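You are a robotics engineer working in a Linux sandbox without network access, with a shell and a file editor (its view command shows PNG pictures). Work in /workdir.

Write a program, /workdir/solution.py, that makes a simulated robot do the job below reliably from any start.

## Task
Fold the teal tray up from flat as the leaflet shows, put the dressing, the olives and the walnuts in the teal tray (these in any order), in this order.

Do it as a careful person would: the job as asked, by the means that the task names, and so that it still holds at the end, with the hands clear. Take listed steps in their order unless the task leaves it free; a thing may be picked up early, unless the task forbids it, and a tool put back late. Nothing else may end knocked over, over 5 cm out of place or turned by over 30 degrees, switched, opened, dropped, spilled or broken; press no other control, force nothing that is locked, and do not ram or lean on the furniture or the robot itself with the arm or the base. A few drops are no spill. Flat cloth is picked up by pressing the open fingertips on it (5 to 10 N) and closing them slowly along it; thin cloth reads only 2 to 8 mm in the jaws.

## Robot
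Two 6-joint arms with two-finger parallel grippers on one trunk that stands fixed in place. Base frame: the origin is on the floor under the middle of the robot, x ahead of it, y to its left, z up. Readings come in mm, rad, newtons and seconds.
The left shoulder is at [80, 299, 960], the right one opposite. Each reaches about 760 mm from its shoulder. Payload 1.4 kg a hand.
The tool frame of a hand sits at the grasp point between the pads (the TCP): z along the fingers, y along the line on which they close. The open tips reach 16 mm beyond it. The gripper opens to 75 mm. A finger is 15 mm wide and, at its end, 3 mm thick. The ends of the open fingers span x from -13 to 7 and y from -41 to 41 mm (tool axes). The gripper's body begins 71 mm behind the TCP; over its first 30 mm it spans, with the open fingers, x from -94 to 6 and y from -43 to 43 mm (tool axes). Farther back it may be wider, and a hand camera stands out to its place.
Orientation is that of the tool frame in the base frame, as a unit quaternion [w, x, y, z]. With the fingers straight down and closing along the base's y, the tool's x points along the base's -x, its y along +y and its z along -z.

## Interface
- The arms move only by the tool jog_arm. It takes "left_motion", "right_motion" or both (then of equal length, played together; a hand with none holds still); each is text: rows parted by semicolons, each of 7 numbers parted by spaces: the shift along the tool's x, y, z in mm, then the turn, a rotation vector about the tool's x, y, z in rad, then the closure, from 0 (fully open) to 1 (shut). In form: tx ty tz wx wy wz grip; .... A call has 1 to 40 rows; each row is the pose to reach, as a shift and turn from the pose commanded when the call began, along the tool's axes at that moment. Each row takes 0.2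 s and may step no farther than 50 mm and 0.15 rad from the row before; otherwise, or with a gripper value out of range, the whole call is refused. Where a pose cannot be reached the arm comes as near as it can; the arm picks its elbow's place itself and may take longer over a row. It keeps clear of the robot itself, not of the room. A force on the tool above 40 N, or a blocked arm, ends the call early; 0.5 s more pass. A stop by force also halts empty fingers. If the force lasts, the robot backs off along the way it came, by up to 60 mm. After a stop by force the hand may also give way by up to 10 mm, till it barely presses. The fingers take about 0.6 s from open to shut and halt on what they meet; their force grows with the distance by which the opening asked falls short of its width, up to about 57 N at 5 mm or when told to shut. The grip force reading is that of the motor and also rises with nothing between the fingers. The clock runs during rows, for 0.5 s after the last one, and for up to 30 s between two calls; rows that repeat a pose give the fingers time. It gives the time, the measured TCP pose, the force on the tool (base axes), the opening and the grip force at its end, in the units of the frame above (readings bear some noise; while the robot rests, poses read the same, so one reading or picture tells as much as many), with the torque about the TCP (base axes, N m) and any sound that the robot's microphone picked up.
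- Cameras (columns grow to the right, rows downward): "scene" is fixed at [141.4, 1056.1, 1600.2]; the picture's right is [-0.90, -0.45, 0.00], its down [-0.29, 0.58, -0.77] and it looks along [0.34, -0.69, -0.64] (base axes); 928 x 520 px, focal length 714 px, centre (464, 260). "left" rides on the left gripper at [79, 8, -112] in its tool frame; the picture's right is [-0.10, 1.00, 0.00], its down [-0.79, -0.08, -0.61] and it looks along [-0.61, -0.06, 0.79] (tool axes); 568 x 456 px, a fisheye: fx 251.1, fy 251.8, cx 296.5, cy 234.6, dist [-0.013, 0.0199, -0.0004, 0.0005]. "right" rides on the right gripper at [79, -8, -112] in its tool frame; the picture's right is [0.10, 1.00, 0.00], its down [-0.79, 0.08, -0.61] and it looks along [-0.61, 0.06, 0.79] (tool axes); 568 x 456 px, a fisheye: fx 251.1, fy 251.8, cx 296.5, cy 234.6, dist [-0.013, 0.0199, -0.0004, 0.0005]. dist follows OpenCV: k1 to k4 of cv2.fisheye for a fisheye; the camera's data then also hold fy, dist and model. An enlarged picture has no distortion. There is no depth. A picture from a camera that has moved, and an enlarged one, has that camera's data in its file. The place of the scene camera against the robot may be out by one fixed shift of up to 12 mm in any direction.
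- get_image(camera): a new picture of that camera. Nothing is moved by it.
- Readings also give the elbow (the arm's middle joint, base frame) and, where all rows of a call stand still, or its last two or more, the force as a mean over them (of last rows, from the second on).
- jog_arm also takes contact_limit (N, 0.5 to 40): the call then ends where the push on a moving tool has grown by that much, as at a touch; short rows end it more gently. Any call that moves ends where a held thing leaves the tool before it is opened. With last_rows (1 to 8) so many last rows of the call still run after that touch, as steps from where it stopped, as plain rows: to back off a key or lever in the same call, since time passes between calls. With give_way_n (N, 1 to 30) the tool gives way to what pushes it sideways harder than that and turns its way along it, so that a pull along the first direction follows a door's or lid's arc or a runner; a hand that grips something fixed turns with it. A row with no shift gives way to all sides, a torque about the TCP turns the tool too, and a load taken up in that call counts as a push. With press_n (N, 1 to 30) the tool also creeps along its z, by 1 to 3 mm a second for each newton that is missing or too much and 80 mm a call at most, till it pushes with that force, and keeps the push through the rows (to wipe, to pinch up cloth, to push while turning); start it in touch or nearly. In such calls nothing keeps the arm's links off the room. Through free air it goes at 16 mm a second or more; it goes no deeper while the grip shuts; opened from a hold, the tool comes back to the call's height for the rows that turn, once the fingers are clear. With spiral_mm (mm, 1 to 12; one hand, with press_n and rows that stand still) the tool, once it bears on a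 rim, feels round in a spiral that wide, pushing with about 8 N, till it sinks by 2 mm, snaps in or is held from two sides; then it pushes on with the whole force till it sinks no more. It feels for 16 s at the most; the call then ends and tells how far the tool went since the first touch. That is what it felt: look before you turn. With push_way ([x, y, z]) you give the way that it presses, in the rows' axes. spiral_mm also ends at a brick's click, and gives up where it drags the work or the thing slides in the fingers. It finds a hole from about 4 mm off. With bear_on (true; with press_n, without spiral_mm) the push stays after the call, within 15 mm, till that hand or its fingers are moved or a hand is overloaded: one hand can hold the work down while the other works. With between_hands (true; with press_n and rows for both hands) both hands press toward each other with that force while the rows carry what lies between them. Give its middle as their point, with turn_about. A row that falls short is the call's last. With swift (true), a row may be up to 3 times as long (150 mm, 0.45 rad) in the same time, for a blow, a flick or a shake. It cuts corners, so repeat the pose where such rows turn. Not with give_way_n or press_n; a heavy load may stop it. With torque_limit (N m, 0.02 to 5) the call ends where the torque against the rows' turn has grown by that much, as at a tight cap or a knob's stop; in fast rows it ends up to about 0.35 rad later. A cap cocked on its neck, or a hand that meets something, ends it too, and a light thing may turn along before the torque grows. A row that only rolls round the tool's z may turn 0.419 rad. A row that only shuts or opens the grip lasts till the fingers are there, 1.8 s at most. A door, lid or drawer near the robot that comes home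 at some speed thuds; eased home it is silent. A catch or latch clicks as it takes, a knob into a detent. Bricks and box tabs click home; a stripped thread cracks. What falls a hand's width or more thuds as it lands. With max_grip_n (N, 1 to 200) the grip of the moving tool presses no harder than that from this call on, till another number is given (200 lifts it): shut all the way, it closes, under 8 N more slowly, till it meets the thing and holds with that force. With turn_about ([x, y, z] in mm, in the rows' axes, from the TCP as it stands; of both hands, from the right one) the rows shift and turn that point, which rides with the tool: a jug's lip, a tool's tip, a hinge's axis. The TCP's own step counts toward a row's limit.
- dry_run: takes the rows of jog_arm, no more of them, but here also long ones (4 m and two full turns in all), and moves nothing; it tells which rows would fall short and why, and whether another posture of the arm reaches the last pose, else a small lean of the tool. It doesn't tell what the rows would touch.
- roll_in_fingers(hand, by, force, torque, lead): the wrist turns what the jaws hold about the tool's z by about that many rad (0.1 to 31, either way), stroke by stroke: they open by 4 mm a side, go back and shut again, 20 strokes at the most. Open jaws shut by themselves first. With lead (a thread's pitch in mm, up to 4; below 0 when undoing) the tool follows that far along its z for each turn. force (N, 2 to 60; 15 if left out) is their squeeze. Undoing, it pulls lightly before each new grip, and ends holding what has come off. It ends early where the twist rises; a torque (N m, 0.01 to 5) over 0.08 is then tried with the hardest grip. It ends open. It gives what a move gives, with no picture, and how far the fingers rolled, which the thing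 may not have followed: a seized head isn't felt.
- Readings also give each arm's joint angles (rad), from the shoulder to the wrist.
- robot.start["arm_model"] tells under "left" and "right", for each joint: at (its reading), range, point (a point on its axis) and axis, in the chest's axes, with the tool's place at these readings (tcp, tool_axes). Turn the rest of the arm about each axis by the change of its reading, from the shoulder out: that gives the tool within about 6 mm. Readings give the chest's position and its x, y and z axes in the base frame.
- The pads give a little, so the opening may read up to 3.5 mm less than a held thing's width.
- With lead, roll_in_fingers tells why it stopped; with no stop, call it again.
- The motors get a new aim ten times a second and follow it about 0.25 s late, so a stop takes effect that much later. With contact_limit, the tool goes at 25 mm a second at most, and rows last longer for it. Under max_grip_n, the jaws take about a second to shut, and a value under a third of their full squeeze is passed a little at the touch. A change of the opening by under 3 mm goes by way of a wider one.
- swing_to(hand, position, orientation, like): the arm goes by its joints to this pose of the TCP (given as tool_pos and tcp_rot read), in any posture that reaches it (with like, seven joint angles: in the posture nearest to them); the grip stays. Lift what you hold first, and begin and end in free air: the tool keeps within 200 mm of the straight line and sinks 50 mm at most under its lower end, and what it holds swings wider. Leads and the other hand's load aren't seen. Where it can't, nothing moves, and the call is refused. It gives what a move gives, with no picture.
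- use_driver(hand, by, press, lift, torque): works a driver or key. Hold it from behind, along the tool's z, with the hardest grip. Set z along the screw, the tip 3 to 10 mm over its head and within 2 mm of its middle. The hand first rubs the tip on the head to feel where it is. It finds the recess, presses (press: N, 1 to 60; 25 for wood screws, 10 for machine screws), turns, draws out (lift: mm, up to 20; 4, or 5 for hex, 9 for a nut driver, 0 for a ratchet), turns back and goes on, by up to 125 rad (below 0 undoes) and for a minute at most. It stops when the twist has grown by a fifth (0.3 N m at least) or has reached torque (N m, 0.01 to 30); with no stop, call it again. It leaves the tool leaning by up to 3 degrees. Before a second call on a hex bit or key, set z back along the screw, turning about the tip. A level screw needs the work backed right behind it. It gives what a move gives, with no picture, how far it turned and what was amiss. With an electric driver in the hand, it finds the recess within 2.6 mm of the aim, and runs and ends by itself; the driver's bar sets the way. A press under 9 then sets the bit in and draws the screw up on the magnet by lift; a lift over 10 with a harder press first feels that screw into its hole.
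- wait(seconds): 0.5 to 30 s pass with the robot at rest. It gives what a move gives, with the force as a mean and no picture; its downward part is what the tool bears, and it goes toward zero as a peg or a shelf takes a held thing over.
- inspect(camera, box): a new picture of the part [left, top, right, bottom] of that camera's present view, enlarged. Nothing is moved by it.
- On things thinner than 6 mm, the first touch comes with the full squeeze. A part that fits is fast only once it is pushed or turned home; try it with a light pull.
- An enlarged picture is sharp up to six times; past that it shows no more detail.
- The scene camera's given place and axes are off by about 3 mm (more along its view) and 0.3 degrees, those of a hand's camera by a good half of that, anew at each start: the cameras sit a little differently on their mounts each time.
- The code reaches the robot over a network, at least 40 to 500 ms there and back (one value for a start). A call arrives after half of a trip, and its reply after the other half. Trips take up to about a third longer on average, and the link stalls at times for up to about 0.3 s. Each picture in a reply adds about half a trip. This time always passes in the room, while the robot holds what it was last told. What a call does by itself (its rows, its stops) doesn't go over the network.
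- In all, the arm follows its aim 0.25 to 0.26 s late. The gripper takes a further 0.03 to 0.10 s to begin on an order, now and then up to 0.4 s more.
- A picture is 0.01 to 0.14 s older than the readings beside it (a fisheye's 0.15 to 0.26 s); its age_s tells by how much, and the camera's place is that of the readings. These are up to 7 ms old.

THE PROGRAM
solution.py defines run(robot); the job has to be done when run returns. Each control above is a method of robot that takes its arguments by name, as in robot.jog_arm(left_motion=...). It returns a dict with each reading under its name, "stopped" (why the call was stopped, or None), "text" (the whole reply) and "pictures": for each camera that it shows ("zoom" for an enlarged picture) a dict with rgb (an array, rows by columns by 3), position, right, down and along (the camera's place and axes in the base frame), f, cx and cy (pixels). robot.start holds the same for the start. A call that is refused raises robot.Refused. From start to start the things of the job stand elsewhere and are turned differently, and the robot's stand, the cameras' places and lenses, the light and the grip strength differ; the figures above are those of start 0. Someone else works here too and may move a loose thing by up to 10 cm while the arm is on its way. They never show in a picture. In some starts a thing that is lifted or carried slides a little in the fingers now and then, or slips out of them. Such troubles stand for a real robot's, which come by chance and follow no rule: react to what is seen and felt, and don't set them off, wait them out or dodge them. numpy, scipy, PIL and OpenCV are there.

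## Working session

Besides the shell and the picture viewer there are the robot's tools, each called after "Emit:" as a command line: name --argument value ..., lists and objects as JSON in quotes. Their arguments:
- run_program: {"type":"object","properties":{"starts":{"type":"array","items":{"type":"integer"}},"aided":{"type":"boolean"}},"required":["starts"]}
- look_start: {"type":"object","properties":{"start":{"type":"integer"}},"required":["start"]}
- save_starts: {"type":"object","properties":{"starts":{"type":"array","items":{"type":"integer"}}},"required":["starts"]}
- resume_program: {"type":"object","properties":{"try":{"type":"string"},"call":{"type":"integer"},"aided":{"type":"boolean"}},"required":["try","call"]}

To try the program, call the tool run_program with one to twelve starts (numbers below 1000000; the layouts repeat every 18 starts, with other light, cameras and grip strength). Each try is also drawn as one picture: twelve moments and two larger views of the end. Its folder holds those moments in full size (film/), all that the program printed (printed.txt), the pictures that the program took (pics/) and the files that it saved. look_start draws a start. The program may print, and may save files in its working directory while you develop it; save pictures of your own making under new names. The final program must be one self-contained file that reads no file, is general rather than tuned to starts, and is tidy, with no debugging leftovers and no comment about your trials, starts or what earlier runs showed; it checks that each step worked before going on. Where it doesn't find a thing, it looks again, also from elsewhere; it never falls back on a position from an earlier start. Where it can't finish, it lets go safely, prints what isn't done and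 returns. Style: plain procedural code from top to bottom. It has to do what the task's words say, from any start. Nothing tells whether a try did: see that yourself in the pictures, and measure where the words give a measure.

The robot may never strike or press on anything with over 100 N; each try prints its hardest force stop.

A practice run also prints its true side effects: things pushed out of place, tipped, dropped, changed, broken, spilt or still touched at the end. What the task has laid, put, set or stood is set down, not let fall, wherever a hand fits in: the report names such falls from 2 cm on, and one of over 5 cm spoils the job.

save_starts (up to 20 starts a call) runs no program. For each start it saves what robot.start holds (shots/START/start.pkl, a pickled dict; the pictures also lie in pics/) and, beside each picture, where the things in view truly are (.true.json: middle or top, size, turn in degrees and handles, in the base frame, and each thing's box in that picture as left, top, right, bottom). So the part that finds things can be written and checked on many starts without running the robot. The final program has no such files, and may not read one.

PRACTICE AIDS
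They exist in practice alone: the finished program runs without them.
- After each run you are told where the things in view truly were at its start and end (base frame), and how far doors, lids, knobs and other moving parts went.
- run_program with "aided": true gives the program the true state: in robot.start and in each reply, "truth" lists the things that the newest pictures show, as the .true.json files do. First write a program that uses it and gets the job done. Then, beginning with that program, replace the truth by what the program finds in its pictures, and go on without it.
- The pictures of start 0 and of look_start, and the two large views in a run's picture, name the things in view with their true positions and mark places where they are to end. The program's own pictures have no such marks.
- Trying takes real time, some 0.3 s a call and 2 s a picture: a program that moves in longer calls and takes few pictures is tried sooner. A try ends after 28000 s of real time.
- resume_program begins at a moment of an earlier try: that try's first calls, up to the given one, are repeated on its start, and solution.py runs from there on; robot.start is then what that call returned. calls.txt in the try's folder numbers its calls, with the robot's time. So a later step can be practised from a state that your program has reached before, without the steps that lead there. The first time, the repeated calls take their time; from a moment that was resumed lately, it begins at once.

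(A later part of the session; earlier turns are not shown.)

```bash
cd /workdir && sed -n 1,420p solution.py
```

```text
"""Fold the teal tray up from its flat blank, then stand the three jars in it.

Lengths are in mm, angles in degrees, forces in N; a pose is a 4 x 4 matrix.
The tray's frame lies on the table under the middle of its floor: u runs along
the tray to the robot's left, v across it toward the robot, z up.  The hands are
soft and not quite where they read, so each keeps its own estimate of that
frame, renewed through its own camera just before it touches anything.
"""
import re
from types import SimpleNamespace

import cv2
import numpy as np
from scipy.ndimage import median_filter
from scipy.optimize import least_squares
from scipy.spatial.transform import Rotation

TABLE = 740.0                       # height of the table top
CARD = 1.5                          # thickness of the card
JARS = {'dressing': 88, 'olives': 76, 'walnuts': 62}        # their heights
JAR_RADIUS, LID, BOARD = 23.3, 14, 12                       # a lid's depth, the board's thickness
HANDS = ('left', 'right')
OTHER = {'left': 'right', 'right': 'left'}
END = {'left': 1, 'right': -1}      # the sign of u on each hand's side
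FAR, NEAR = ('wall', -1), ('wall', 1)
WALLS = [FAR, NEAR]                 # a crease is named by its kind and the signs of its u and v
EARS = [('ear', end, side) for end in (1, -1) for side in (1, -1)]
FLAPS = [(kind, end) for end in (1, -1) for kind in ('outer', 'top', 'inner')]
OUTER, INNER = ('outer', 1), ('inner', 1)                   # the first and last crease of the left flap
GRASP = 20                          # how far under its top a jar is held
SPOTS = (77, 24, -45)               # the u at which the hand sets down one jar after the other
JOINTS = [0, 1, 3, 4, 5, 6]         # those of the seven readings that move
STIFFNESS = np.array([400, 400, 400, 17, 15, 11]) * 1000.0     # N mm per rad
HEEL = np.array([4, 0, 16.5])       # lowest corner of a leaning fingertip
TIP = np.array([-2.5, 0, 16.5])     # middle of the fingertip's end
HOLD = np.array([0, 0, -3.0])       # where a held jar's axis passes between the pads

S = SimpleNamespace()               # the robot and what is known of the room


# ---------------------------------------------------------------- geometry

def vec(*values):
    return np.array(values, float)


def cos_sin(degrees):
    return np.cos(np.radians(degrees)), np.sin(np.radians(degrees))


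def circle(radius):
    return np.c_[radius * np.stack(cos_sin(np.arange(0, 360, 6)), 1), np.zeros(60)]


def rotation(vector):
    return cv2.Rodrigues(np.array(vector, float))[0]


def rotation_vector(matrix):
    return Rotation.from_matrix(matrix).as_rotvec()


def rot_x(degrees):
    return rotation([np.radians(degrees), 0, 0])


def rot_y(degrees):
    return rotation([0, np.radians(degrees), 0])


def rot_z(degrees):
    return rotation([0, 0, np.radians(degrees)])


def pose(position=(0, 0, 0), axes=np.eye(3)):
    result = np.eye(4)
    result[:3, :3], result[:3, 3] = axes, position
    return result


def inv(matrix):
    return np.linalg.inv(matrix)


def apply(frame, points):
    return np.asarray(points, float) @ frame[:3, :3].T + frame[:3, 3]


def turned_about(point, axes):
    point = np.asarray(point, float)
    return pose(point - axes @ point, axes)


def raised(frame, height):
    return pose([0, 0, height]) @ frame


def on_table(x, y, yaw):
    return pose([x, y, TABLE], rot_z(yaw))


def yaw_of(frame):
    return np.degrees(np.arctan2(frame[1, 0], frame[0, 0]))


def gap_between(a, b):
    """Distance (mm) and angle (rad) from one pose to another."""
    return (np.linalg.norm(b[:3, 3] - a[:3, 3]),
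            np.linalg.norm(rotation_vector(a[:3, :3].T @ b[:3, :3])))


def blend(a, b, part):
    turn = rotation_vector(a[:3, :3].T @ b[:3, :3])
    return pose(a[:3, 3] + (b[:3, 3] - a[:3, 3]) * part, a[:3, :3] @ rotation(turn * part))


def lean(azimuth, tilt):
    """Tool axes with the fingers tilted from straight down toward an azimuth, camera beneath."""
    return rot_z(azimuth) @ rot_y(-tilt) @ np.diag([-1.0, 1.0, -1.0])


def from_end(hand, tilt):
    """Tool axes, in the tray's frame, of a hand that leans in from its own end."""
    return lean(90 + 90 * END[hand], tilt)


def placed(position, axes, point):
    """The tool pose that puts a point of the tool at a position."""
    return pose(np.asarray(position, float) - axes @ point, axes)


# -------------------------------------------------------------------- arms

def read_arm(model, chest):
    axes = np.array(model['axis'])[JOINTS]
    tool_axes = Rotation.from_matrix(np.array(model['tool_axes']).T).as_matrix()
    return SimpleNamespace(
        at=np.array(model['at'])[JOINTS], limits=np.array(model['range'])[JOINTS],
        points=np.array(model['point'])[JOINTS] + chest,
        axes=axes / np.linalg.norm(axes, axis=1, keepdims=True),
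        tool=pose(np.array(model['tcp']) + chest, tool_axes))


def forward(hand, joints):
    """The tool pose at these joint angles, with a point on each joint's axis and its direction."""
    arm, moved, points, axes = S.arm[hand], np.eye(4), [], []
    for point, axis, change in zip(arm.points, arm.axes, joints - arm.at):
        points.append(apply(moved, point))
        axes.append(moved[:3, :3] @ axis)
        moved = turned_about(points[-1], rotation(axes[-1] * change)) @ moved
    return moved @ arm.tool, np.array(points), np.array(axes)


def trued(hand, tool, sign=1):
    """A tool pose as read, turned about its tip by what the hand was seen to be askew; or back."""
    tip = apply(tool, TIP)
    return turned_about(tip, rotation(sign * rot_z(azimuth_to(hand, tip)) @ S.skew[hand])) @ tool


def solve_joints(hand, target):
    """Joint angles for a tool pose, and by how much they miss it."""
    target = trued(hand, target, -1)
    joints = np.array(S.reading[hand + '_joint angles'])[JOINTS]
    for _ in range(60):
        tool, points, axes = forward(hand, joints)
        error = np.r_[target[:3, 3] - tool[:3, 3],
                      200 * rotation_vector(target[:3, :3] @ tool[:3, :3].T)]
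        if np.linalg.norm(error) < 0.05:
            break
        slope = np.r_[np.cross(axes, tool[:3, 3] - points).T, 200 * axes.T]
        change = np.linalg.solve(slope.T @ slope + 25 * np.eye(6), slope.T @ error)
        change *= min(1, 0.4 / np.abs(change).max())
        joints = np.clip(joints + change, *S.arm[hand].limits.T)
    return joints, np.linalg.norm(error)


def in_reach(hand, target, elbow=0.6):
    """Whether the arm gets there with its elbow still bent by so many rad."""
    joints, miss = solve_joints(hand, target)
    return miss < 1 and joints[2] > elbow


def loaded(hand, target, force, point):
    """The command that leaves the soft arm at a pose while a tool point pushes with a force."""
    joints, _ = solve_joints(hand, target)
    tool, points, axes = forward(hand, joints)
    torque = np.cross(axes, apply(tool, point) - points) @ force
    return forward(hand, joints + torque / STIFFNESS)[0] @ inv(tool) @ target


def azimuth_to(hand, position):
    way = np.asarray(position)[:2] - S.arm[hand].points[0, :2]
    return np.degrees(np.arctan2(way[1], way[0]))


def distance_to(hand, position):
    return np.linalg.norm(np.asarray(position)[:2] - S.arm[hand].points[0, :2])


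def lifted(hand, height):
    """The hand's pose raised by a height, and drawn toward the shoulder as far as reach demands."""
    target = raised(S.command[hand], height)
    back = pose([*-10 * vec(*cos_sin(azimuth_to(hand, target[:3, 3]))), 0])
    for _ in range(12):
        if in_reach(hand, target, 0.5):
            break
        target = back @ target
    return target


def took(reply):
    if 'left_tool_pos' in reply:
        S.reading = reply
    S.clicks += 'click' in reply['text']
    return reply


def as_read(hand):
    w, x, y, z = S.reading[hand + '_tcp_rot']
    return pose(S.reading[hand + '_tool_pos'], Rotation.from_quat([x, y, z, w]).as_matrix())


def measured(hand):
    return trued(hand, as_read(hand))


def finger_gap(hand):
    return S.reading[hand + '_finger_gap']


def dwell(seconds):
    took(S.robot.wait(seconds=seconds))


def play(rows, **options):
    """Send rows of (pose, closure) for one or both hands; False if they were cut short."""
    count, first = len(next(iter(rows.values()))), 0
    while first < count:
        last = first + 1
        while last < min(count, first + 40) and all(
                gap_between(S.command[hand], rows[hand][last][0])[1] < 1.2 for hand in rows):
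            last += 1
        motions = {}
        for hand in rows:
            lines = []
            for target, closure in rows[hand][first:last]:
                change = inv(trued(hand, S.command[hand], -1)) @ trued(hand, target, -1)
                lines.append('%.2f %.2f %.2f %.5f %.5f %.5f %.3f' % (
                    *change[:3, 3], *rotation_vector(change[:3, :3]), closure))
            motions[hand + '_motion'] = '; '.join(lines)
        reply = took(S.robot.jog_arm(**motions, **options))
        short = re.search(r'out of reach.*?row (\d+)', reply['text'])
        for hand in rows:
            row = min(last, first + int(short.group(1))) if short else last
            S.command[hand], S.closure[hand] = rows[hand][row - 1]
        if reply['stopped']:
            S.command = {hand: measured(hand) for hand in HANDS}
            S.stops += 1
        if short or reply['stopped']:
            return False
        first = last
    return True


def move(paths, step=49, hold=0, **options):
    """Take hands through poses, or (pose, closure) pairs, in rows of at most step mm."""
    rows = {hand: [(S.command[hand], S.closure[hand])] for hand in paths}
    for index in range(max(map(len, paths.values()))):
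        legs, count = {}, 1
        for hand, path in paths.items():
            start, goal = rows[hand][-1], path[min(index, len(path) - 1)]
            legs[hand] = start, goal if isinstance(goal, tuple) else (goal, start[1])
            distance, angle = gap_between(start[0], legs[hand][1][0])
            count = max(count, int(np.ceil(max(distance / step, angle / 0.14))))
        for part in np.arange(1, count + 1) / count:
            for hand, (start, goal) in legs.items():
                rows[hand].append((blend(start[0], goal[0], part),
                                   start[1] + (goal[1] - start[1]) * part))
    return play({hand: r[1:] + r[-1:] * hold for hand, r in rows.items()}, **options)


def glide(hand, *path, closure=None, speed=45):
    """A free move through poses that starts softly and ends at rest; speed is in mm a row."""
    path = [S.command[hand], *path]
    gaps = [gap_between(a, b) for a, b in zip(path, path[1:])]
    along = np.cumsum([0] + [max(distance, 330 * angle, 1e-3) for distance, angle in gaps])
    count, rows = int(np.ceil(along[-1] * 1.5 / speed)) + 1, []
    for part in np.arange(1, count + 1) / count:
        done = along[-1] * part * part * (3 - 2 * part)
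        i = min(np.searchsorted(along, done, 'right') - 1, len(gaps) - 1)
        rows.append((blend(path[i], path[i + 1], (done - along[i]) / (along[i + 1] - along[i])),
                     S.closure[hand] if closure is None else closure))
    done = move({hand: rows}, hold=2)
    if gap_between(S.command[hand], measured(hand))[0] > 12:
        dwell(1)
    return done


def set_fingers(hand, closure, hold=2, **options):
    return move({hand: [(S.command[hand], closure)]}, hold=hold, **options)


# ---------------------------------------------------------- seeing the tray

def hinge(point, axis, degrees):
    return turned_about([*point, CARD / 2], rotation(vec(*axis) * np.radians(degrees)))


def panels(angles):
    """Each panel's pose in the tray's frame at these crease angles, and its outline when flat."""
    result = [(np.eye(4), [(105.3, 46), (-105.3, 46), (-105.3, -46), (105.3, -46)])]
    ear = [(103, 48.3), (141, 48.3), (145, 52.3), (145, 70.5), (120, 85.5), (103, 86.5)]
    flap = [('outer', [(105.3, 47), (147.4, 47), (147.4, -47), (105.3, -47)]),
            ('top', [(147.4, 44), (152.1, 44), (152.1, -44), (147.4, -44)]),
            ('inner', [(152.1, 44), (192.8, 41), (192.8, -41), (152.1, -44)])]
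    for side in (1, -1):
        wall = hinge((0, 46 * side), (side, 0, 0), angles.get(('wall', side), 0))
        result.append((wall, np.multiply([(103, 46), (103, 88), (-103, 88), (-103, 46)], (1, side))))
        for end in (1, -1):
            crease = hinge((103 * end, 0), (0, -end, 0), angles.get(('ear', end, side), 0))
            result.append((wall @ crease, np.multiply(ear, (end, side))))
    for end in (1, -1):
        frame = np.eye(4)
        for name, outline in flap:
            frame = frame @ hinge((outline[0][0] * end, 0), (0, -end, 0), angles.get((name, end), 0))
            result.append((frame, np.multiply(outline, (end, 1))))
    return [(frame, np.array(outline, float)) for frame, outline in result]


def outline_samples():
    """Points round each flat panel, the directions along and out of its edge, and its number."""
    points, along, outward, numbers = [], [], [], []
    for number, (_, outline) in enumerate(panels({})):
        for a, b in zip(outline, np.roll(outline, -1, 0)):
            length = np.linalg.norm(b - a)
            if length < 6:
                continue
            way = (b - a) / length
            normal = vec(way[1], -way[0])
            normal *= np.sign(normal @ (a - outline.mean(0)))
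            for distance in np.linspace(2, length - 2, max(2, int(length / 4))):
                points.append([*(a + way * distance), CARD / 2])
                along.append([*way, 0])
                outward.append([*normal, 0])
                numbers.append(number)
    return np.array(points), np.array(along), np.array(outward), np.array(numbers)


OUTLINE = outline_samples()


def prepare(picture):
    """A picture with its camera's pose and the masks that the searches use."""
    rgb = picture['rgb'].astype(np.float32)
    red, green, blue = cv2.split(cv2.GaussianBlur(rgb, (0, 0), 1.0))
    teal = (green > np.minimum(1.28 * red + 5, red + 40)) & (blue > 0.95 * red + 3) & (blue < 1.08 * green)
    light = ~teal & (green > max(0.3 * np.percentile(green, 90), 0.75 * np.median(np.r_[0, green[teal]])))
    axes = np.stack([picture['right'], picture['down'], picture['along']], 1)
    return SimpleNamespace(
        lens=picture, pose=pose(picture['position'], Rotation.from_matrix(axes).as_matrix()),
        rgb=cv2.GaussianBlur(rgb, (0, 0), 0.6),
        teal=teal.astype(np.float32), light=light.astype(np.float32))


def take_picture(camera):
    view = prepare(took(S.robot.get_image(camera=camera))['pictures'][camera])
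    if camera in HANDS:
        view.pose = measured(camera) @ inv(as_read(camera)) @ view.pose
    return view


def project(view, points):
    x, y, z = np.moveaxis(apply(inv(view.pose), points), -1, 0)
    lens = view.lens
    if lens.get('model') == 'fisheye':
        radius = np.hypot(x, y) + 1e-9
        angle = np.arctan2(radius, z)
        scale = angle * np.polyval([*lens['dist'][::-1], 1], angle ** 2) / radius
    else:
        scale = 1 / np.maximum(z, 1)
    return np.stack([lens['cx'] + lens['f'] * x * scale,
                     lens['cy'] + lens.get('fy', lens['f']) * y * scale], -1)


def sample(image, pixels):
    return cv2.remap(image, pixels.astype(np.float32), None, cv2.INTER_LINEAR)


def silhouette(view, tray, angles):
    mask = np.zeros(view.teal.shape, np.uint8)
    for frame, outline in panels(angles):
        rim = np.linspace(outline, np.roll(outline, -1, 0), 8, endpoint=False, axis=1).reshape(-1, 2)
        for z in (0, CARD):
            pixels = project(view, apply(tray @ frame, np.c_[rim, np.full(len(rim), z)]))
            cv2.fillPoly(mask, [np.clip(pixels * 16, -3e4, 3e4).astype(np.int32)], 1, shift=4)
    return mask.astype(np.float32)


def panel_points(tray, angles, points, numbers):
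    frames = np.array([tray @ frame for frame, _ in panels(angles)])[numbers]
    return np.einsum('nij,nj->ni', frames[:, :3, :3], points) + frames[:, :3, 3]


def match_edges(view, tray, angles, reach):
    """Points on the model's silhouette, each with the teal edge found across it within reach."""
    points, along, outward, numbers = OUTLINE
    world = panel_points(tray, angles, points, numbers)
    pixels = project(view, world)
    along, outward, upward = (project(view, panel_points(tray, angles, points + way, numbers)) - pixels
                              for way in (along, outward, vec(0, 0, 1)))
    normals = np.c_[along[:, 1], -along[:, 0]] / (np.linalg.norm(along, axis=1, keepdims=True) + 1e-9)
    normals *= np.sign((normals * outward).sum(1, keepdims=True))
    face = np.sign((normals * upward).sum(1, keepdims=True)) * CARD / 2
    points, pixels = points + face * [0, 0, 1], pixels + face * upward

    mask = silhouette(view, tray, angles)
    scale = view.lens['f'] / np.linalg.norm(world - view.pose[:3, 3], axis=1)
    keep = (sample(mask, (pixels - 4 * normals)[None])[0] > 0.5) & (apply(inv(view.pose), world)[:, 2] > 10)
    for distance in (2.5, 4, 6):
        keep &= sample(mask, (pixels + normals * distance * np.maximum(1, 0.8 * scale)[:, None])[None])[0] < 0.01
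```

Emit:
run_program --starts '[504,505,506,507,508,509,510,511,512,513,514,515]'

```text
start 504: the program ran to its end; ended at 804 s after 423 calls; force stops 0; side effects: none; picture: runs/109_start504/film.png
truly, at the start (base frame, mm): teal tray middle [541.0, 275.0, 741.0], turned -98.0 degrees; dressing middle [450.0, -109.0, 796.0], turned 48.0 degrees; teal tray inside top [545.0, 275.0, 742.0], turned -98.0 degrees; olives middle [528.0, -95.0, 790.0], turned 56.0 degrees; walnuts middle [607.0, -81.0, 783.0], turned 64.0 degrees; teal tray right front ear middle [460.0, 163.0, 741.0], turned to 0.0 degrees (shut 90.0, open 0.0); teal tray front wall middle [475.0, 285.0, 741.0], turned to -0.0 degrees (shut 90.0, open 0.0); teal tray right outer wall middle [524.0, 150.0, 741.0], turned to 0.0 degrees (shut 90.0, open 0.0); teal tray right wall top middle [521.0, 127.0, 741.0], turned to -0.0 degrees (shut 90.0, open 0.0); teal tray right inner wall middle [518.0, 104.0, 741.0], turned to -0.0 degrees (shut 90.0, open 0.0); teal tray left front ear middle [494.0, 406.0, 741.0], turned to 0.0 degrees (shut 90.0, open 0.0); teal tray right back ear middle [589.0, 145.0, 741.0], turned to 0.0 degrees (shut 90.0, open 0.0); teal tray back wall middle [608.0, 266.0, 741.0], turned to -0.0 degrees (shut 90.0, open 0.0); teal tray left outer wall middle [559.0, 401.0, 741.0], turned to 0.0 degrees (shut 90.0, open 0.0); teal tray left wall top middle [562.0, 424.0, 741.0], turned to -0.0 degrees (shut 90.0, open 0.0); teal tray left inner wall middle [565.0, 447.0, 741.0], turned to -0.0 degrees (shut 90.0, open 0.0)
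truly, at the end (base frame, mm): teal tray middle [420.0, 175.0, 741.0], turned -105.0 degrees; dressing middle [430.0, 236.0, 786.0], turned 91.0 degrees; teal tray inside top [424.0, 174.0, 742.0], turned -105.0 degrees; olives middle [418.0, 189.0, 780.0], turned 100.0 degrees; walnuts middle [403.0, 123.0, 773.0], turned 111.0 degrees; teal tray left wall top middle [447.0, 275.0, 783.0], turned to 87.2 degrees (shut 90.0, open 0.0); teal tray left outer wall middle [447.0, 277.0, 762.0], turned to 89.3 degrees (shut 90.0, open 0.0); teal tray left inner wall middle [446.0, 272.0, 763.0], turned to 91.8 degrees (shut 90.0, open 0.0); teal tray front wall middle [376.0, 186.0, 762.0], turned to 90.7 degrees (shut 90.0, open 0.0); teal tray right wall top middle [394.0, 74.0, 783.0], turned to 88.4 degrees (shut 90.0, open 0.0); prep board middle [528.0, -95.0, 746.0], turned 100.0 degrees; teal tray right outer wall middle [393.0, 72.0, 762.0], turned to 89.3 degrees (shut 90.0, open 0.0); teal tray right inner wall middle [394.0, 77.0, 763.0], turned to 90.6 degrees (shut 90.0, open 0.0); teal tray back wall middle [464.0, 163.0, 762.0], turned to 91.3 degrees (shut 90.0, open 0.0)
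truly, parts that move: teal tray right front ear turns from 90 (shut) to 0 (open) degrees: 0 at the start, -25.3 to 151.4 on the way, 89.4 at the end; teal tray front wall turns from 90 (shut) to 0 (open) degrees: -0 at the start, -0.1 to 147.8 on the way, 90.7 at the end; teal tray right outer wall turns from 90 (shut) to 0 (open) degrees: 0 at the start, -0.1 to 90.7 on the way, 89.3 at the end; teal tray right wall top turns from 90 (shut) to 0 (open) degrees: -0 at the start, -0 to 101.5 on the way, 88.4 at the end; teal tray right inner wall turns from 90 (shut) to 0 (open) degrees: -0 at the start, -0 to 97.4 on the way, 90.6 at the end; teal tray left front ear turns from 90 (shut) to 0 (open) degrees: 0 at the start, -25.3 to 167.2 on the way, 89.5 at the end; teal tray right back ear turns from 90 (shut) to 0 (open) degrees: 0 at the start, -75.1 to 168.9 on the way, 89.4 at the end; teal tray back wall turns from 90 (shut) to 0 (open) degrees: -0 at the start, -0 to 162.2 on the way, 91.3 at the end

start 505: the program ran to its end; ended at 818 s after 426 calls; force stops 0; side effects: none; picture: runs/109_start505/film.png
truly, at the start (base frame, mm): teal tray middle [381.0, 89.0, 741.0], turned -50.0 degrees; dressing middle [462.0, -272.0, 796.0], turned -159.0 degrees; teal tray inside top [384.0, 91.0, 742.0], turned -50.0 degrees; olives middle [385.0, -248.0, 790.0], turned -151.0 degrees; walnuts middle [309.0, -225.0, 783.0], turned -143.0 degrees; teal tray front wall middle [330.0, 45.0, 741.0], turned to -0.0 degrees (shut 90.0, open 0.0); prep board middle [385.0, -248.0, 746.0], turned -107.0 degrees; teal tray left front ear middle [252.0, 140.0, 741.0], turned to 0.0 degrees (shut 90.0, open 0.0); teal tray left outer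 wall middle [299.0, 186.0, 741.0], turned to 0.0 degrees (shut 90.0, open 0.0); teal tray back wall middle [433.0, 132.0, 741.0], turned to -0.0 degrees (shut 90.0, open 0.0); teal tray left wall top middle [284.0, 203.0, 741.0], turned to -0.0 degrees (shut 90.0, open 0.0); teal tray right front ear middle [411.0, -47.0, 741.0], turned to 0.0 degrees (shut 90.0, open 0.0); teal tray left back ear middle [352.0, 224.0, 741.0], turned to 0.0 degrees (shut 90.0, open 0.0); teal tray left inner wall middle [269.0, 221.0, 741.0], turned to -0.0 degrees (shut 90.0, open 0.0); teal tray right outer wall middle [463.0, -8.0, 741.0], turned to 0.0 degrees (shut 90.0, open 0.0); teal tray right wall top middle [478.0, -26.0, 741.0], turned to -0.0 degrees (shut 90.0, open 0.0)
truly, at the end (base frame, mm): teal tray middle [358.0, 138.0, 741.0], turned -106.0 degrees; dressing middle [343.0, 81.0, 786.0], turned -102.0 degrees; teal tray inside top [362.0, 136.0, 742.0], turned -106.0 degrees; olives middle [370.0, 153.0, 780.0], turned -115.0 degrees; walnuts middle [387.0, 207.0, 773.0], turned -140.0 degrees; prep board middle [385.0, -249.0, 746.0], turned -107.0 degrees; teal tray left wall top middle [387.0, 237.0, 783.0], turned to 92.0 degrees (shut 90.0, open 0.0); teal tray left outer wall middle [387.0, 240.0, 762.0], turned to 89.3 degrees (shut 90.0, open 0.0); teal tray left inner wall middle [386.0, 235.0, 762.0], turned to 87.0 degrees (shut 90.0, open 0.0); teal tray right wall top middle [330.0, 38.0, 783.0], turned to 91.6 degrees (shut 90.0, open 0.0); teal tray right outer wall middle [329.0, 36.0, 762.0], turned to 89.3 degrees (shut 90.0, open 0.0); teal tray right inner wall middle [331.0, 40.0, 762.0], turned to 87.4 degrees (shut 90.0, open 0.0);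 teal tray right front ear middle [304.0, 45.0, 760.0], turned to 89.3 degrees (shut 90.0, open 0.0); teal tray front wall middle [314.0, 150.0, 762.0], turned to 89.9 degrees (shut 90.0, open 0.0); teal tray back wall middle [402.0, 125.0, 762.0], turned to 90.6 degrees (shut 90.0, open 0.0)
truly, parts that move: teal tray front wall turns from 90 (shut) to 0 (open) degrees: -0 at the start, -0.1 to 143.9 on the way, 89.9 at the end; teal tray left front ear turns from 90 (shut) to 0 (open) degrees: 0 at the start, -13.7 to 169.3 on the way, 89.4 at the end; teal tray left outer wall turns from 90 (shut) to 0 (open) degrees: 0 at the start, -0.1 to 90.7 on the way, 89.3 at the end; teal tray back wall turns from 90 (shut) to 0 (open) degrees: -0 at the start, -0 to 147.1 on the way, 90.6 at the end; teal tray left wall top turns from 90 (shut) to 0 (open) degrees: -0 at the start, -0 to 103 on the way, 92 at the end; teal tray right front ear turns from 90 (shut) to 0 (open) degrees: 0 at the start, -13.7 to 153.3 on the way, 89.3 at the end; teal tray left back ear turns from 90 (shut) to 0 (open) degrees: 0 at the start, -23.2 to 158 on the way, 89.4 at the end; teal tray left inner wall turns from 90 (shut) to 0 (open) degrees: -0 at the start, -0 to 107.2 on the way, 87 at the end

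start 506: the program ran to its end; ended at 862 s after 416 calls; force stops 0; side effects: none; picture: runs/109_start506/film.png
truly, at the start (base frame, mm): teal tray middle [413.0, 118.0, 741.0], turned -82.0 degrees; dressing middle [659.0, -130.0, 796.0], turned -46.0 degrees; teal tray inside top [417.0, 118.0, 742.0], turned -82.0 degrees; olives middle [667.0, -209.0, 790.0], turned -38.0 degrees; walnuts middle [675.0, -289.0, 783.0], turned -30.0 degrees; teal tray front wall middle [347.0, 109.0, 741.0], turned to -0.0 degrees (shut 90.0, open 0.0); teal tray left front ear middle [332.0, 230.0, 741.0], turned to 0.0 degrees (shut 90.0, open 0.0); teal tray left outer wall middle [396.0, 244.0, 741.0], turned to 0.0 degrees (shut 90.0, open 0.0); teal tray left wall top middle [393.0, 267.0, 741.0], turned to -0.0 degrees (shut 90.0, open 0.0); teal tray left inner wall middle [390.0, 289.0, 741.0], turned to -0.0 degrees (shut 90.0, open 0.0); teal tray right front ear middle [365.0, -12.0, 741.0], turned to 0.0 degrees (shut 90.0, open 0.0); teal tray back wall middle [480.0, 127.0, 741.0], turned to -0.0 degrees (shut 90.0, open 0.0); teal tray left back ear middle [461.0, 248.0, 741.0], turned to 0.0 degrees (shut 90.0, open 0.0); teal tray right outer wall middle [431.0, -8.0, 741.0], turned to 0.0 degrees (shut 90.0, open 0.0); teal tray right wall top middle [434.0, -31.0, 741.0], turned to -0.0 degrees (shut 90.0, open 0.0); teal tray right back ear middle [495.0, 5.0, 741.0], turned to 0.0 degrees (shut 90.0, open 0.0)
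truly, at the end (base frame, mm): teal tray middle [386.0, 153.0, 741.0], turned -103.0 degrees; dressing middle [375.0, 101.0, 786.0], turned 8.0 degrees; teal tray inside top [390.0, 153.0, 742.0], turned -103.0 degrees; olives middle [399.0, 221.0, 780.0], turned 24.0 degrees; walnuts middle [388.0, 173.0, 773.0], turned 39.0 degrees; teal tray left wall top middle [410.0, 255.0, 783.0], turned to 88.7 degrees (shut 90.0, open 0.0); teal tray left outer wall middle [411.0, 257.0, 762.0], turned to 89.3 degrees (shut 90.0, open 0.0); teal tray left inner wall middle [409.0, 252.0, 763.0], turned to 90.3 degrees (shut 90.0, open 0.0); teal tray right wall top middle [363.0, 52.0, 783.0], turned to 88.7 degrees (shut 90.0, open 0.0); teal tray right outer wall middle [362.0, 50.0, 762.0], turned to 89.3 degrees (shut 90.0, open 0.0); teal tray front wall middle [341.0, 164.0, 762.0], turned to 89.5 degrees (shut 90.0, open 0.0); teal tray right front ear middle [336.0, 59.0, 760.0], turned to 89.3 degrees (shut 90.0, open 0.0); teal tray right inner wall middle [363.0, 55.0, 763.0], turned to 90.3 degrees (shut 90.0, open 0.0); teal tray right back ear middle [389.0, 46.0, 760.0], turned to 89.3 degrees (shut 90.0, open 0.0); teal tray back wall middle [431.0, 143.0, 762.0], turned to 89.9 degrees (shut 90.0, open 0.0); prep board middle [667.0, -209.0, 746.0], turned 6.0 degrees
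truly, parts that move: teal tray front wall turns from 90 (shut) to 0 (open) degrees: -0 at the start, -0.2 to 152.1 on the way, 89.5 at the end; teal tray left front ear turns from 90 (shut) to 0 (open) degrees: 0 at the start, -39.7 to 160.4 on the way, 89.3 at the end; teal tray left outer wall turns from 90 (shut) to 0 (open) degrees: 0 at the start, 0 to 90.6 on the way, 89.3 at the end; teal tray left wall top turns from 90 (shut) to 0 (open) degrees: -0 at the start, -0 to 101.8 on the way, 88.7 at the end; teal tray left inner wall turns from 90 (shut) to 0 (open) degrees: -0 at the start, -0 to 108.5 on the way, 90.3 at the end; teal tray right front ear turns from 90 (shut) to 0 (open) degrees: 0 at the start, -39.7 to 161.8 on the way, 89.3 at the end; teal tray back wall turns from 90 (shut) to 0 (open) degrees: -0 at the start, -0 to 142.1 on the way, 89.9 at the end; teal tray left back ear turns from 90 (shut) to 0 (open) degrees: 0 at the start, -9.7 to 154.1 on the way, 89.3 at the end

start 507: the program ran to its end; ended at 931 s after 418 calls; force stops 2, the hardest at 40 N; side effects: none; picture: runs/109_start507/film.png
truly, at the start (base frame, mm): teal tray middle [507.0, 178.0, 741.0], turned -122.0 degrees; dressing middle [542.0, -125.0, 796.0], turned -127.0 degrees; teal tray inside top [511.0, 176.0, 742.0], turned -122.0 degrees; olives middle [464.0, -145.0, 790.0], turned -119.0 degrees; walnuts middle [387.0, -165.0, 783.0], turned -111.0 degrees; teal tray right front ear middle [387.0, 110.0, 741.0], turned to 0.0 degrees (shut 90.0, open 0.0); teal tray front wall middle [450.0, 214.0, 741.0], turned to -0.0 degrees (shut 90.0, open 0.0); teal tray right outer wall middle [439.0, 71.0, 741.0], turned to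 0.0 degrees (shut 90.0, open 0.0); teal tray right wall top middle [427.0, 51.0, 741.0], turned to -0.0 degrees (shut 90.0, open 0.0); teal tray right inner wall middle [415.0, 32.0, 741.0], turned to -0.0 degrees (shut 90.0, open 0.0); teal tray right back ear middle [497.0, 40.0, 741.0], turned to 0.0 degrees (shut 90.0, open 0.0); teal tray left front ear middle [517.0, 317.0, 741.0], turned to 0.0 degrees (shut 90.0, open 0.0); teal tray back wall middle [564.0, 143.0, 741.0], turned to -0.0 degrees (shut 90.0, open 0.0); teal tray left outer wall middle [575.0, 286.0, 741.0], turned to 0.0 degrees (shut 90.0, open 0.0); teal tray left wall top middle [587.0, 305.0, 741.0], turned to -0.0 degrees (shut 90.0, open 0.0); teal tray left back ear middle [628.0, 247.0, 741.0], turned to 0.0 degrees (shut 90.0, open 0.0)
truly, at the end (base frame, mm): teal tray middle [391.0, 141.0, 741.0], turned -102.0 degrees; dressing middle [381.0, 89.0, 786.0], turned -79.0 degrees; teal tray inside top [395.0, 140.0, 742.0], turned -102.0 degrees; olives middle [394.0, 160.0, 780.0], turned -68.0 degrees; walnuts middle [402.0, 210.0, 773.0], turned -72.0 degrees; teal tray left wall top middle [413.0, 242.0, 783.0], turned to 87.7 degrees (shut 90.0, open 0.0); prep board middle [464.0, -145.0, 746.0], turned -75.0 degrees; teal tray left outer wall middle [414.0, 244.0, 762.0], turned to 89.3 degrees (shut 90.0, open 0.0); teal tray left inner wall middle [413.0, 239.0, 763.0], turned to 91.3 degrees (shut 90.0, open 0.0); teal tray right wall top middle [369.0, 39.0, 783.0], turned to 93.9 degrees (shut 90.0, open 0.0); teal tray right outer wall middle [369.0, 37.0, 762.0], turned to 89.3 degrees (shut 90.0, open 0.0); teal tray right inner wall middle [370.0, 42.0, 762.0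], turned to 85.1 degrees (shut 90.0, open 0.0); teal tray front wall middle [347.0, 150.0, 762.0], turned to 90.5 degrees (shut 90.0, open 0.0); teal tray back wall middle [436.0, 131.0, 762.0], turned to 90.8 degrees (shut 90.0, open 0.0)
truly, parts that move: teal tray right front ear turns from 90 (shut) to 0 (open) degrees: 0 at the start, -17.8 to 154 on the way, 89.4 at the end; teal tray front wall turns from 90 (shut) to 0 (open) degrees: -0 at the start, -0 to 145.2 on the way, 90.5 at the end; teal tray right outer wall turns from 90 (shut) to 0 (open) degrees: 0 at the start, -0.1 to 90.8 on the way, 89.3 at the end; teal tray right wall top turns from 90 (shut) to 0 (open) degrees: -0 at the start, -0 to 103.2 on the way, 93.9 at the end; teal tray right inner wall turns from 90 (shut) to 0 (open) degrees: -0 at the start, -0 to 108 on the way, 85.1 at the end; teal tray right back ear turns from 90 (shut) to 0 (open) degrees: 0 at the start, -72.9 to 172 on the way, 89.4 at the end; teal tray left front ear turns from 90 (shut) to 0 (open) degrees: 0 at the start, -17.8 to 168.7 on the way, 89.4 at the end; teal tray back wall turns from 90 (shut) to 0 (open) degrees: -0 at the start, -0 to 161.2 on the way, 90.8 at the end

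start 508: the program ran to its end; ended at 973 s after 421 calls; force stops 0; side effects: none; picture: runs/109_start508/film.png
truly, at the start (base frame, mm): teal tray middle [437.0, 168.0, 741.0], turned 117.0 degrees; dressing middle [339.0, -148.0, 796.0], turned 33.0 degrees; teal tray inside top [434.0, 166.0, 742.0], turned 117.0 degrees; olives middle [419.0, -155.0, 790.0], turned 41.0 degrees; walnuts middle [499.0, -162.0, 783.0], turned 49.0 degrees; teal tray back wall middle [377.0, 138.0, 741.0], turned to -0.0 degrees (shut 90.0, open 0.0); teal tray right back ear middle [324.0, 248.0, 741.0], turned to 0.0 degrees (shut 90.0, open 0.0); teal tray right outer wall middle [381.0, 281.0, 741.0], turned to 0.0 degrees (shut 90.0, open 0.0); teal tray right wall top middle [370.0, 302.0, 741.0], turned to -0.0 degrees (shut 90.0, open 0.0); teal tray left back ear middle [434.0, 29.0, 741.0], turned to 0.0 degrees (shut 90.0, open 0.0); teal tray right inner wall middle [360.0, 323.0, 741.0], turned to -0.0 degrees (shut 90.0, open 0.0); teal tray front wall middle [497.0, 198.0, 741.0], turned to -0.0 degrees (shut 90.0, open 0.0); teal tray right front ear middle [441.0, 307.0, 741.0], turned to 0.0 degrees (shut 90.0, open 0.0); teal tray left outer wall middle [494.0, 54.0, 741.0], turned to 0.0 degrees (shut 90.0, open 0.0); teal tray left wall top middle [505.0, 33.0, 741.0], turned to -0.0 degrees (shut 90.0, open 0.0); teal tray left inner wall middle [515.0, 13.0, 741.0], turned to -0.0 degrees (shut 90.0, open 0.0)
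truly, at the end (base frame, mm): teal tray middle [379.0, 139.0, 741.0], turned 82.0 degrees; dressing middle [393.0, 207.0, 786.0], turned 57.0 degrees; teal tray inside top [375.0, 139.0, 742.0], turned 82.0 degrees; olives middle [382.0, 154.0, 780.0], turned 91.0 degrees; walnuts middle [372.0, 87.0, 773.0], turned 103.0 degrees; prep board middle [419.0, -155.0, 746.0], turned 85.0 degrees; teal tray right wall top middle [393.0, 241.0, 783.0], turned to 88.3 degrees (shut 90.0, open 0.0); teal tray right outer wall middle [394.0, 244.0, 762.0], turned to 89.3 degrees (shut 90.0, open 0.0); teal tray right inner wall middle [393.0, 239.0, 763.0], turned to 90.7 degrees (shut 90.0, open 0.0); teal tray left wall top middle [364.0, 36.0, 783.0], turned to 93.2 degrees (shut 90.0, open 0.0); teal tray left outer wall middle [364.0, 34.0, 762.0], turned to 89.3 degrees (shut 90.0, open 0.0); teal tray left back ear middle [338.0, 40.0, 760.0], turned to 89.4 degrees (shut 90.0, open 0.0); teal tray left inner wall middle [365.0, 39.0, 762.0], turned to 85.8 degrees (shut 90.0, open 0.0); teal tray left front ear middle [391.0, 32.0, 761.0], turned to 89.4 degrees (shut 90.0, open 0.0); teal tray back wall middle [333.0, 145.0, 762.0], turned to 90.1 degrees (shut 90.0, open 0.0); teal tray front wall middle [425.0, 132.0, 762.0], turned to 88.9 degrees (shut 90.0, open 0.0)
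truly, parts that move: teal tray back wall turns from 90 (shut) to 0 (open) degrees: -0 at the start, -0.1 to 149.6 on the way, 90.1 at the end; teal tray right back ear turns from 90 (shut) to 0 (open) degrees: 0 at the start, -27.7 to 172 on the way, 89.4 at the end; teal tray right outer wall turns from 90 (shut) to 0 (open) degrees: 0 at the start, -0.1 to 90.7 on the way, 89.3 at the end; teal tray right wall top turns from 90 (shut) to 0 (open) degrees: -0 at the start, -0 to 103.5 on the way, 88.3 at the end; teal tray left back ear turns from 90 (shut) to 0 (open) degrees: 0 at the start, -27.7 to 148.2 on the way, 89.4 at the end; teal tray right inner wall turns from 90 (shut) to 0 (open) degrees: -0 at the start, -0 to 107.9 on the way, 90.7 at the end; teal tray front wall turns from 90 (shut) to 0 (open) degrees: -0 at the start, -0 to 143.8 on the way, 88.9 at the end; teal tray right front ear turns from 90 (shut) to 0 (open) degrees: 0 at the start, -13.4 to 148.4 on the way, 89.3 at the end

start 509: the program ran to its end; ended at 808 s after 415 calls; force stops 0; side effects: none; picture: runs/109_start509/film.png
truly, at the start (base frame, mm): teal tray middle [330.0, 266.0, 741.0], turned 109.0 degrees; dressing middle [367.0, -253.0, 796.0], turned 149.0 degrees; teal tray inside top [326.0, 264.0, 742.0], turned 109.0 degrees; olives middle [338.0, -179.0, 790.0], turned 157.0 degrees; walnuts middle [309.0, -104.0, 783.0], turned 165.0 degrees; teal tray front wall middle [393.0, 288.0, 741.0], turned to -0.0 degrees (shut 90.0, open 0.0); teal tray back wall middle [267.0, 243.0, 741.0], turned to -0.0 degrees (shut 90.0, open 0.0); teal tray right outer wall middle [288.0, 385.0, 741.0], turned to 0.0 degrees (shut 90.0, open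 0.0); teal tray right front ear middle [351.0, 403.0, 741.0], turned to 0.0 degrees (shut 90.0, open 0.0); teal tray right back ear middle [228.0, 359.0, 741.0], turned to 0.0 degrees (shut 90.0, open 0.0); teal tray right wall top middle [280.0, 407.0, 741.0], turned to -0.0 degrees (shut 90.0, open 0.0); teal tray left outer wall middle [372.0, 146.0, 741.0], turned to 0.0 degrees (shut 90.0, open 0.0); teal tray left front ear middle [432.0, 172.0, 741.0], turned to 0.0 degrees (shut 90.0, open 0.0); teal tray left back ear middle [309.0, 128.0, 741.0], turned to 0.0 degrees (shut 90.0, open 0.0); prep board middle [338.0, -179.0, 746.0], turned -159.0 degrees; teal tray right inner wall middle [272.0, 429.0, 741.0], turned to -0.0 degrees (shut 90.0, open 0.0)
truly, at the end (base frame, mm): teal tray middle [367.0, 181.0, 741.0], turned 76.0 degrees; dressing middle [372.0, 192.0, 786.0], turned 166.0 degrees; teal tray inside top [363.0, 182.0, 742.0], turned 76.0 degrees; olives middle [385.0, 244.0, 780.0], turned 171.0 degrees; walnuts middle [355.0, 130.0, 773.0], turned 168.0 degrees; prep board middle [338.0, -179.0, 746.0], turned -159.0 degrees; teal tray right wall top middle [391.0, 282.0, 783.0], turned to 90.2 degrees (shut 90.0, open 0.0); teal tray right outer wall middle [391.0, 284.0, 762.0], turned to 89.3 degrees (shut 90.0, open 0.0); teal tray right inner wall middle [390.0, 279.0, 763.0], turned to 88.8 degrees (shut 90.0, open 0.0); teal tray back wall middle [322.0, 192.0, 762.0], turned to 90.1 degrees (shut 90.0, open 0.0); teal tray left wall top middle [342.0, 80.0, 783.0], turned to 88.8 degrees (shut 90.0, open 0.0); teal tray left outer wall middle [342.0, 78.0, 762.0], turned to 89.3 degrees (shut 90.0, open 0.0); teal tray left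 front ear middle [369.0, 74.0, 760.0], turned to 89.3 degrees (shut 90.0, open 0.0); teal tray front wall middle [412.0, 170.0, 762.0], turned to 89.4 degrees (shut 90.0, open 0.0); teal tray left inner wall middle [343.0, 83.0, 763.0], turned to 90.2 degrees (shut 90.0, open 0.0); teal tray left back ear middle [316.0, 87.0, 760.0], turned to 89.4 degrees (shut 90.0, open 0.0)
truly, parts that move: teal tray front wall turns from 90 (shut) to 0 (open) degrees: -0 at the start, -0 to 141.8 on the way, 89.4 at the end; teal tray back wall turns from 90 (shut) to 0 (open) degrees: -0 at the start, -0 to 149.1 on the way, 90.1 at the end; teal tray right outer wall turns from 90 (shut) to 0 (open) degrees: 0 at the start, -0.1 to 90.7 on the way, 89.3 at the end; teal tray right front ear turns from 90 (shut) to 0 (open) degrees: 0 at the start, -9.2 to 164.5 on the way, 89.3 at the end; teal tray right back ear turns from 90 (shut) to 0 (open) degrees: 0 at the start, -27.7 to 166.7 on the way, 89.4 at the end; teal tray right wall top turns from 90 (shut) to 0 (open) degrees: -0 at the start, -0 to 103.7 on the way, 90.2 at the end; teal tray left outer wall turns from 90 (shut) to 0 (open) degrees: 0 at the start, -0.1 to 90.7 on the way, 89.3 at the end; teal tray left front ear turns from 90 (shut) to 0 (open) degrees: 0 at the start, -9.2 to 163.1 on the way, 89.3 at the end

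start 510: the program ran to its end; ended at 892 s after 452 calls; force stops 1, the hardest at 40 N; side effects: none; picture: runs/109_start510/film.png
truly, at the start (base frame, mm): teal tray middle [499.0, 143.0, 741.0], turned -47.0 degrees; dressing middle [490.0, -166.0, 796.0], turned 56.0 degrees; teal tray inside top [502.0, 145.0, 742.0], turned -47.0 degrees; olives middle [566.0, -141.0, 790.0], turned 64.0 degrees; walnuts middle [642.0, -115.0, 783.0], turned 72.0 degrees; teal tray left front ear middle [367.0, 188.0, 741.0], turned to 0.0 degrees (shut 90.0, open 0.0); teal tray left wall top middle [396.0, 253.0, 741.0], turned to -0.0 degrees (shut 90.0, open 0.0); teal tray left inner wall middle [381.0, 269.0, 741.0], turned to -0.0 degrees (shut 90.0, open 0.0); teal tray left outer wall middle [412.0, 236.0, 741.0], turned to 0.0 degrees (shut 90.0, open 0.0); teal tray left back ear middle [463.0, 277.0, 741.0], turned to 0.0 degrees (shut 90.0, open 0.0); teal tray front wall middle [450.0, 97.0, 741.0], turned to -0.0 degrees (shut 90.0, open 0.0); teal tray back wall middle [548.0, 189.0, 741.0], turned to -0.0 degrees (shut 90.0, open 0.0); teal tray right front ear middle [534.0, 9.0, 741.0], turned to 0.0 degrees (shut 90.0, open 0.0); teal tray right outer wall middle [585.0, 50.0, 741.0], turned to 0.0 degrees (shut 90.0, open 0.0); teal tray right back ear middle [630.0, 98.0, 741.0], turned to 0.0 degrees (shut 90.0, open 0.0); teal tray right wall top middle [601.0, 33.0, 741.0], turned to -0.0 degrees (shut 90.0, open 0.0)
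truly, at the end (base frame, mm): teal tray middle [369.0, 142.0, 741.0], turned -103.0 degrees; dressing middle [385.0, 206.0, 786.0], turned 101.0 degrees; teal tray inside top [372.0, 141.0, 742.0], turned -103.0 degrees; olives middle [372.0, 157.0, 780.0], turned 112.0 degrees; walnuts middle [358.0, 95.0, 773.0], turned 122.0 degrees; teal tray left wall top middle [392.0, 243.0, 783.0], turned to 88.0 degrees (shut 90.0, open 0.0); teal tray left outer wall middle [392.0, 246.0, 762.0], turned to 89.3 degrees (shut 90.0, open 0.0); teal tray left inner wall middle [391.0, 240.0, 763.0], turned to 91.0 degrees (shut 90.0, open 0.0); teal tray right wall top middle [345.0, 41.0, 783.0], turned to 92.6 degrees (shut 90.0, open 0.0); teal tray right outer wall middle [345.0, 39.0, 762.0], turned to 89.3 degrees (shut 90.0, open 0.0); teal tray right inner wall middle [346.0, 44.0, 762.0], turned to 86.4 degrees (shut 90.0, open 0.0); teal tray front wall middle [324.0, 152.0, 762.0], turned to 89.8 degrees (shut 90.0, open 0.0); prep board middle [566.0, -141.0, 746.0], turned 108.0 degrees; teal tray back wall middle [413.0, 132.0, 762.0], turned to 90.3 degrees (shut 90.0, open 0.0)
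truly, parts that move: teal tray left front ear turns from 90 (shut) to 0 (open) degrees: 0 at the start, -14.5 to 163.2 on the way, 89.3 at the end; teal tray left wall top turns from 90 (shut) to 0 (open) degrees: -0 at the start, -0 to 101.7 on the way, 88 at the end; teal tray left inner wall turns from 90 (shut) to 0 (open) degrees: -0 at the start, -0 to 106.5 on the way, 91 at the end; teal tray left outer wall turns from 90 (shut) to 0 (open) degrees: 0 at the start, 0 to 90.7 on the way, 89.3 at the end; teal tray left back ear turns from 90 (shut) to 0 (open) degrees: 0 at the start, -9.4 to 151.8 on the way, 89.4 at the end; teal tray front wall turns from 90 (shut) to 0 (open) degrees: -0 at the start, -0.1 to 144.4 on the way, 89.8 at the end; teal tray back wall turns from 90 (shut) to 0 (open) degrees: -0 at the start, -0 to 141.9 on the way, 90.3 at the end; teal tray right front ear turns from 90 (shut) to 0 (open) degrees: 0 at the start, -14.5 to 157.5 on the way, 89.3 at the end

start 511: the program ran to its end; ended at 1038 s after 429 calls; force stops 0; side effects: none; picture: runs/109_start511/film.png
truly, at the start (base frame, mm): teal tray middle [329.0, 133.0, 741.0], turned 44.0 degrees; dressing middle [361.0, -265.0, 796.0], turned 50.0 degrees; teal tray inside top [326.0, 136.0, 742.0], turned 44.0 degrees; olives middle [440.0, -248.0, 790.0], turned 58.0 degrees; walnuts middle [518.0, -231.0, 783.0], turned 66.0 degrees; teal tray front wall middle [376.0, 85.0, 741.0], turned to -0.0 degrees (shut 90.0, open 0.0); teal tray back wall middle [283.0, 182.0, 741.0], turned to -0.0 degrees (shut 90.0, open 0.0); teal tray left outer wall middle [238.0, 46.0, 741.0], turned to 0.0 degrees (shut 90.0, open 0.0); teal tray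 left front ear middle [286.0, 1.0, 741.0], turned to 0.0 degrees (shut 90.0, open 0.0); teal tray left back ear middle [196.0, 96.0, 741.0], turned to 0.0 degrees (shut 90.0, open 0.0); teal tray left wall top middle [221.0, 29.0, 741.0], turned to -0.0 degrees (shut 90.0, open 0.0); teal tray left inner wall middle [204.0, 14.0, 741.0], turned to -0.0 degrees (shut 90.0, open 0.0); teal tray right outer wall middle [421.0, 221.0, 741.0], turned to 0.0 degrees (shut 90.0, open 0.0); teal tray right front ear middle [463.0, 171.0, 741.0], turned to 0.0 degrees (shut 90.0, open 0.0); teal tray right back ear middle [372.0, 265.0, 741.0], turned to 0.0 degrees (shut 90.0, open 0.0); teal tray right wall top middle [438.0, 238.0, 741.0], turned to -0.0 degrees (shut 90.0, open 0.0)
truly, at the end (base frame, mm): teal tray middle [370.0, 131.0, 741.0], turned 81.0 degrees; dressing middle [371.0, 198.0, 786.0], turned 87.0 degrees; teal tray inside top [366.0, 132.0, 742.0], turned 81.0 degrees; olives middle [366.0, 142.0, 780.0], turned 125.0 degrees; walnuts middle [359.0, 81.0, 773.0], turned 131.0 degrees; teal tray right wall top middle [387.0, 233.0, 783.0], turned to 91.1 degrees (shut 90.0, open 0.0); teal tray right outer wall middle [387.0, 236.0, 762.0], turned to 89.3 degrees (shut 90.0, open 0.0); prep board middle [440.0, -248.0, 746.0], turned 102.0 degrees; teal tray right inner wall middle [387.0, 231.0, 762.0], turned to 87.9 degrees (shut 90.0, open 0.0); teal tray left wall top middle [353.0, 29.0, 783.0], turned to 88.9 degrees (shut 90.0, open 0.0); teal tray left outer wall middle [353.0, 26.0, 762.0], turned to 89.3 degrees (shut 90.0, open 0.0); teal tray left inner wall middle [354.0, 31.0, 763.0], turned to 90.1 degrees (shut 90.0, open 0.0);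 teal tray left front ear middle [380.0, 24.0, 761.0], turned to 89.3 degrees (shut 90.0, open 0.0); teal tray back wall middle [325.0, 139.0, 762.0], turned to 90.0 degrees (shut 90.0, open 0.0); teal tray front wall middle [416.0, 123.0, 762.0], turned to 88.3 degrees (shut 90.0, open 0.0); tray leaflet middle [617.0, 223.0, 873.0], turned -93.0 degrees
truly, parts that move: teal tray front wall turns from 90 (shut) to 0 (open) degrees: -0 at the start, -0 to 144.3 on the way, 88.3 at the end; teal tray back wall turns from 90 (shut) to 0 (open) degrees: -0 at the start, -0.1 to 151 on the way, 90 at the end; teal tray left outer wall turns from 90 (shut) to 0 (open) degrees: 0 at the start, -0.1 to 90.6 on the way, 89.3 at the end; teal tray left front ear turns from 90 (shut) to 0 (open) degrees: 0 at the start, -14.3 to 172 on the way, 89.3 at the end; teal tray left back ear turns from 90 (shut) to 0 (open) degrees: 0 at the start, -34.6 to 158.5 on the way, 89.3 at the end; teal tray left wall top turns from 90 (shut) to 0 (open) degrees: -0 at the start, -0 to 103.3 on the way, 88.9 at the end; teal tray left inner wall turns from 90 (shut) to 0 (open) degrees: -0 at the start, -0 to 105 on the way, 90.1 at the end; teal tray right outer wall turns from 90 (shut) to 0 (open) degrees: 0 at the start, -0.1 to 90.7 on the way, 89.3 at the end

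start 512: the program ran to its end; ended at 1355 s after 610 calls; force stops 0; side effects: none; picture: runs/109_start512/film.png
truly, at the start (base frame, mm): teal tray middle [460.0, 258.0, 741.0], turned -109.0 degrees; dressing middle [440.0, -151.0, 796.0], turned 12.0 degrees; teal tray inside top [463.0, 257.0, 742.0], turned -109.0 degrees; olives middle [512.0, -186.0, 790.0], turned 20.0 degrees; walnuts middle [584.0, -220.0, 783.0], turned 28.0 degrees; teal tray right front ear middle [358.0, 164.0, 741.0], turned to 0.0 degrees (shut 90.0, open 0.0); teal tray right outer wall middle [418.0, 138.0, 741.0], turned to 0.0 degrees (shut 90.0, open 0.0); teal tray right wall top middle [410.0, 116.0, 741.0], turned to -0.0 degrees (shut 90.0, open 0.0); teal tray right inner wall middle [403.0, 95.0, 741.0], turned to -0.0 degrees (shut 90.0, open 0.0); teal tray front wall middle [396.0, 280.0, 741.0], turned to -0.0 degrees (shut 90.0, open 0.0); teal tray right back ear middle [481.0, 121.0, 741.0], turned to 0.0 degrees (shut 90.0, open 0.0); teal tray back wall middle [523.0, 236.0, 741.0], turned to -0.0 degrees (shut 90.0, open 0.0); teal tray left front ear middle [438.0, 396.0, 741.0], turned to 0.0 degrees (shut 90.0, open 0.0); prep board middle [512.0, -186.0, 746.0], turned 64.0 degrees; teal tray left outer wall middle [501.0, 378.0, 741.0], turned to 0.0 degrees (shut 90.0, open 0.0); teal tray left wall top middle [509.0, 400.0, 741.0], turned to -0.0 degrees (shut 90.0, open 0.0)
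truly, at the end (base frame, mm): teal tray middle [370.0, 134.0, 741.0], turned -101.0 degrees; dressing middle [388.0, 200.0, 786.0], turned 58.0 degrees; teal tray inside top [373.0, 134.0, 742.0], turned -101.0 degrees; olives middle [374.0, 146.0, 780.0], turned 72.0 degrees; walnuts middle [358.0, 78.0, 773.0], turned 87.0 degrees; teal tray left wall top middle [390.0, 236.0, 783.0], turned to 87.7 degrees (shut 90.0, open 0.0); teal tray left outer wall middle [390.0, 238.0, 762.0], turned to 89.3 degrees (shut 90.0, open 0.0); teal tray left inner wall middle [389.0, 233.0, 763.0], turned to 91.3 degrees (shut 90.0, open 0.0); teal tray right wall top middle [350.0, 32.0, 783.0], turned to 86.7 degrees (shut 90.0, open 0.0); teal tray right outer wall middle [349.0, 30.0, 762.0], turned to 89.3 degrees (shut 90.0, open 0.0); teal tray right inner wall middle [350.0, 35.0, 763.0], turned to 92.3 degrees (shut 90.0, open 0.0); teal tray right front ear middle [323.0, 38.0, 760.0], turned to 89.3 degrees (shut 90.0, open 0.0); teal tray right back ear middle [376.0, 27.0, 761.0], turned to 89.4 degrees (shut 90.0, open 0.0); prep board middle [512.0, -186.0, 746.0], turned 64.0 degrees; teal tray front wall middle [324.0, 143.0, 762.0], turned to 89.8 degrees (shut 90.0, open 0.0); teal tray back wall middle [415.0, 125.0, 762.0], turned to 89.0 degrees (shut 90.0, open 0.0)
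truly, parts that move: teal tray right front ear turns from 90 (shut) to 0 (open) degrees: 0 at the start, -20 to 128 on the way, 89.3 at the end; teal tray right outer wall turns from 90 (shut) to 0 (open) degrees: 0 at the start, -0.1 to 90.8 on the way, 89.3 at the end; teal tray right wall top turns from 90 (shut) to 0 (open) degrees: -0 at the start, -0 to 88.1 on the way, 86.7 at the end; teal tray right inner wall turns from 90 (shut) to 0 (open) degrees: -0 at the start, -0 to 107.3 on the way, 92.3 at the end; teal tray front wall turns from 90 (shut) to 0 (open) degrees: -0 at the start, -0.1 to 145.9 on the way, 89.8 at the end; teal tray right back ear turns from 90 (shut) to 0 (open) degrees: 0 at the start, -18.3 to 172 on the way, 89.4 at the end; teal tray back wall turns from 90 (shut) to 0 (open) degrees: -0 at the start, -0 to 145.3 on the way, 89 at the end; teal tray left front ear turns from 90 (shut) to 0 (open) degrees: 0 at the start, -20 to 172 on the way, 89.3 at the end

start 513: the program ran to its end; ended at 907 s after 450 calls; force stops 0; side effects: none; picture: runs/109_start513/film.png
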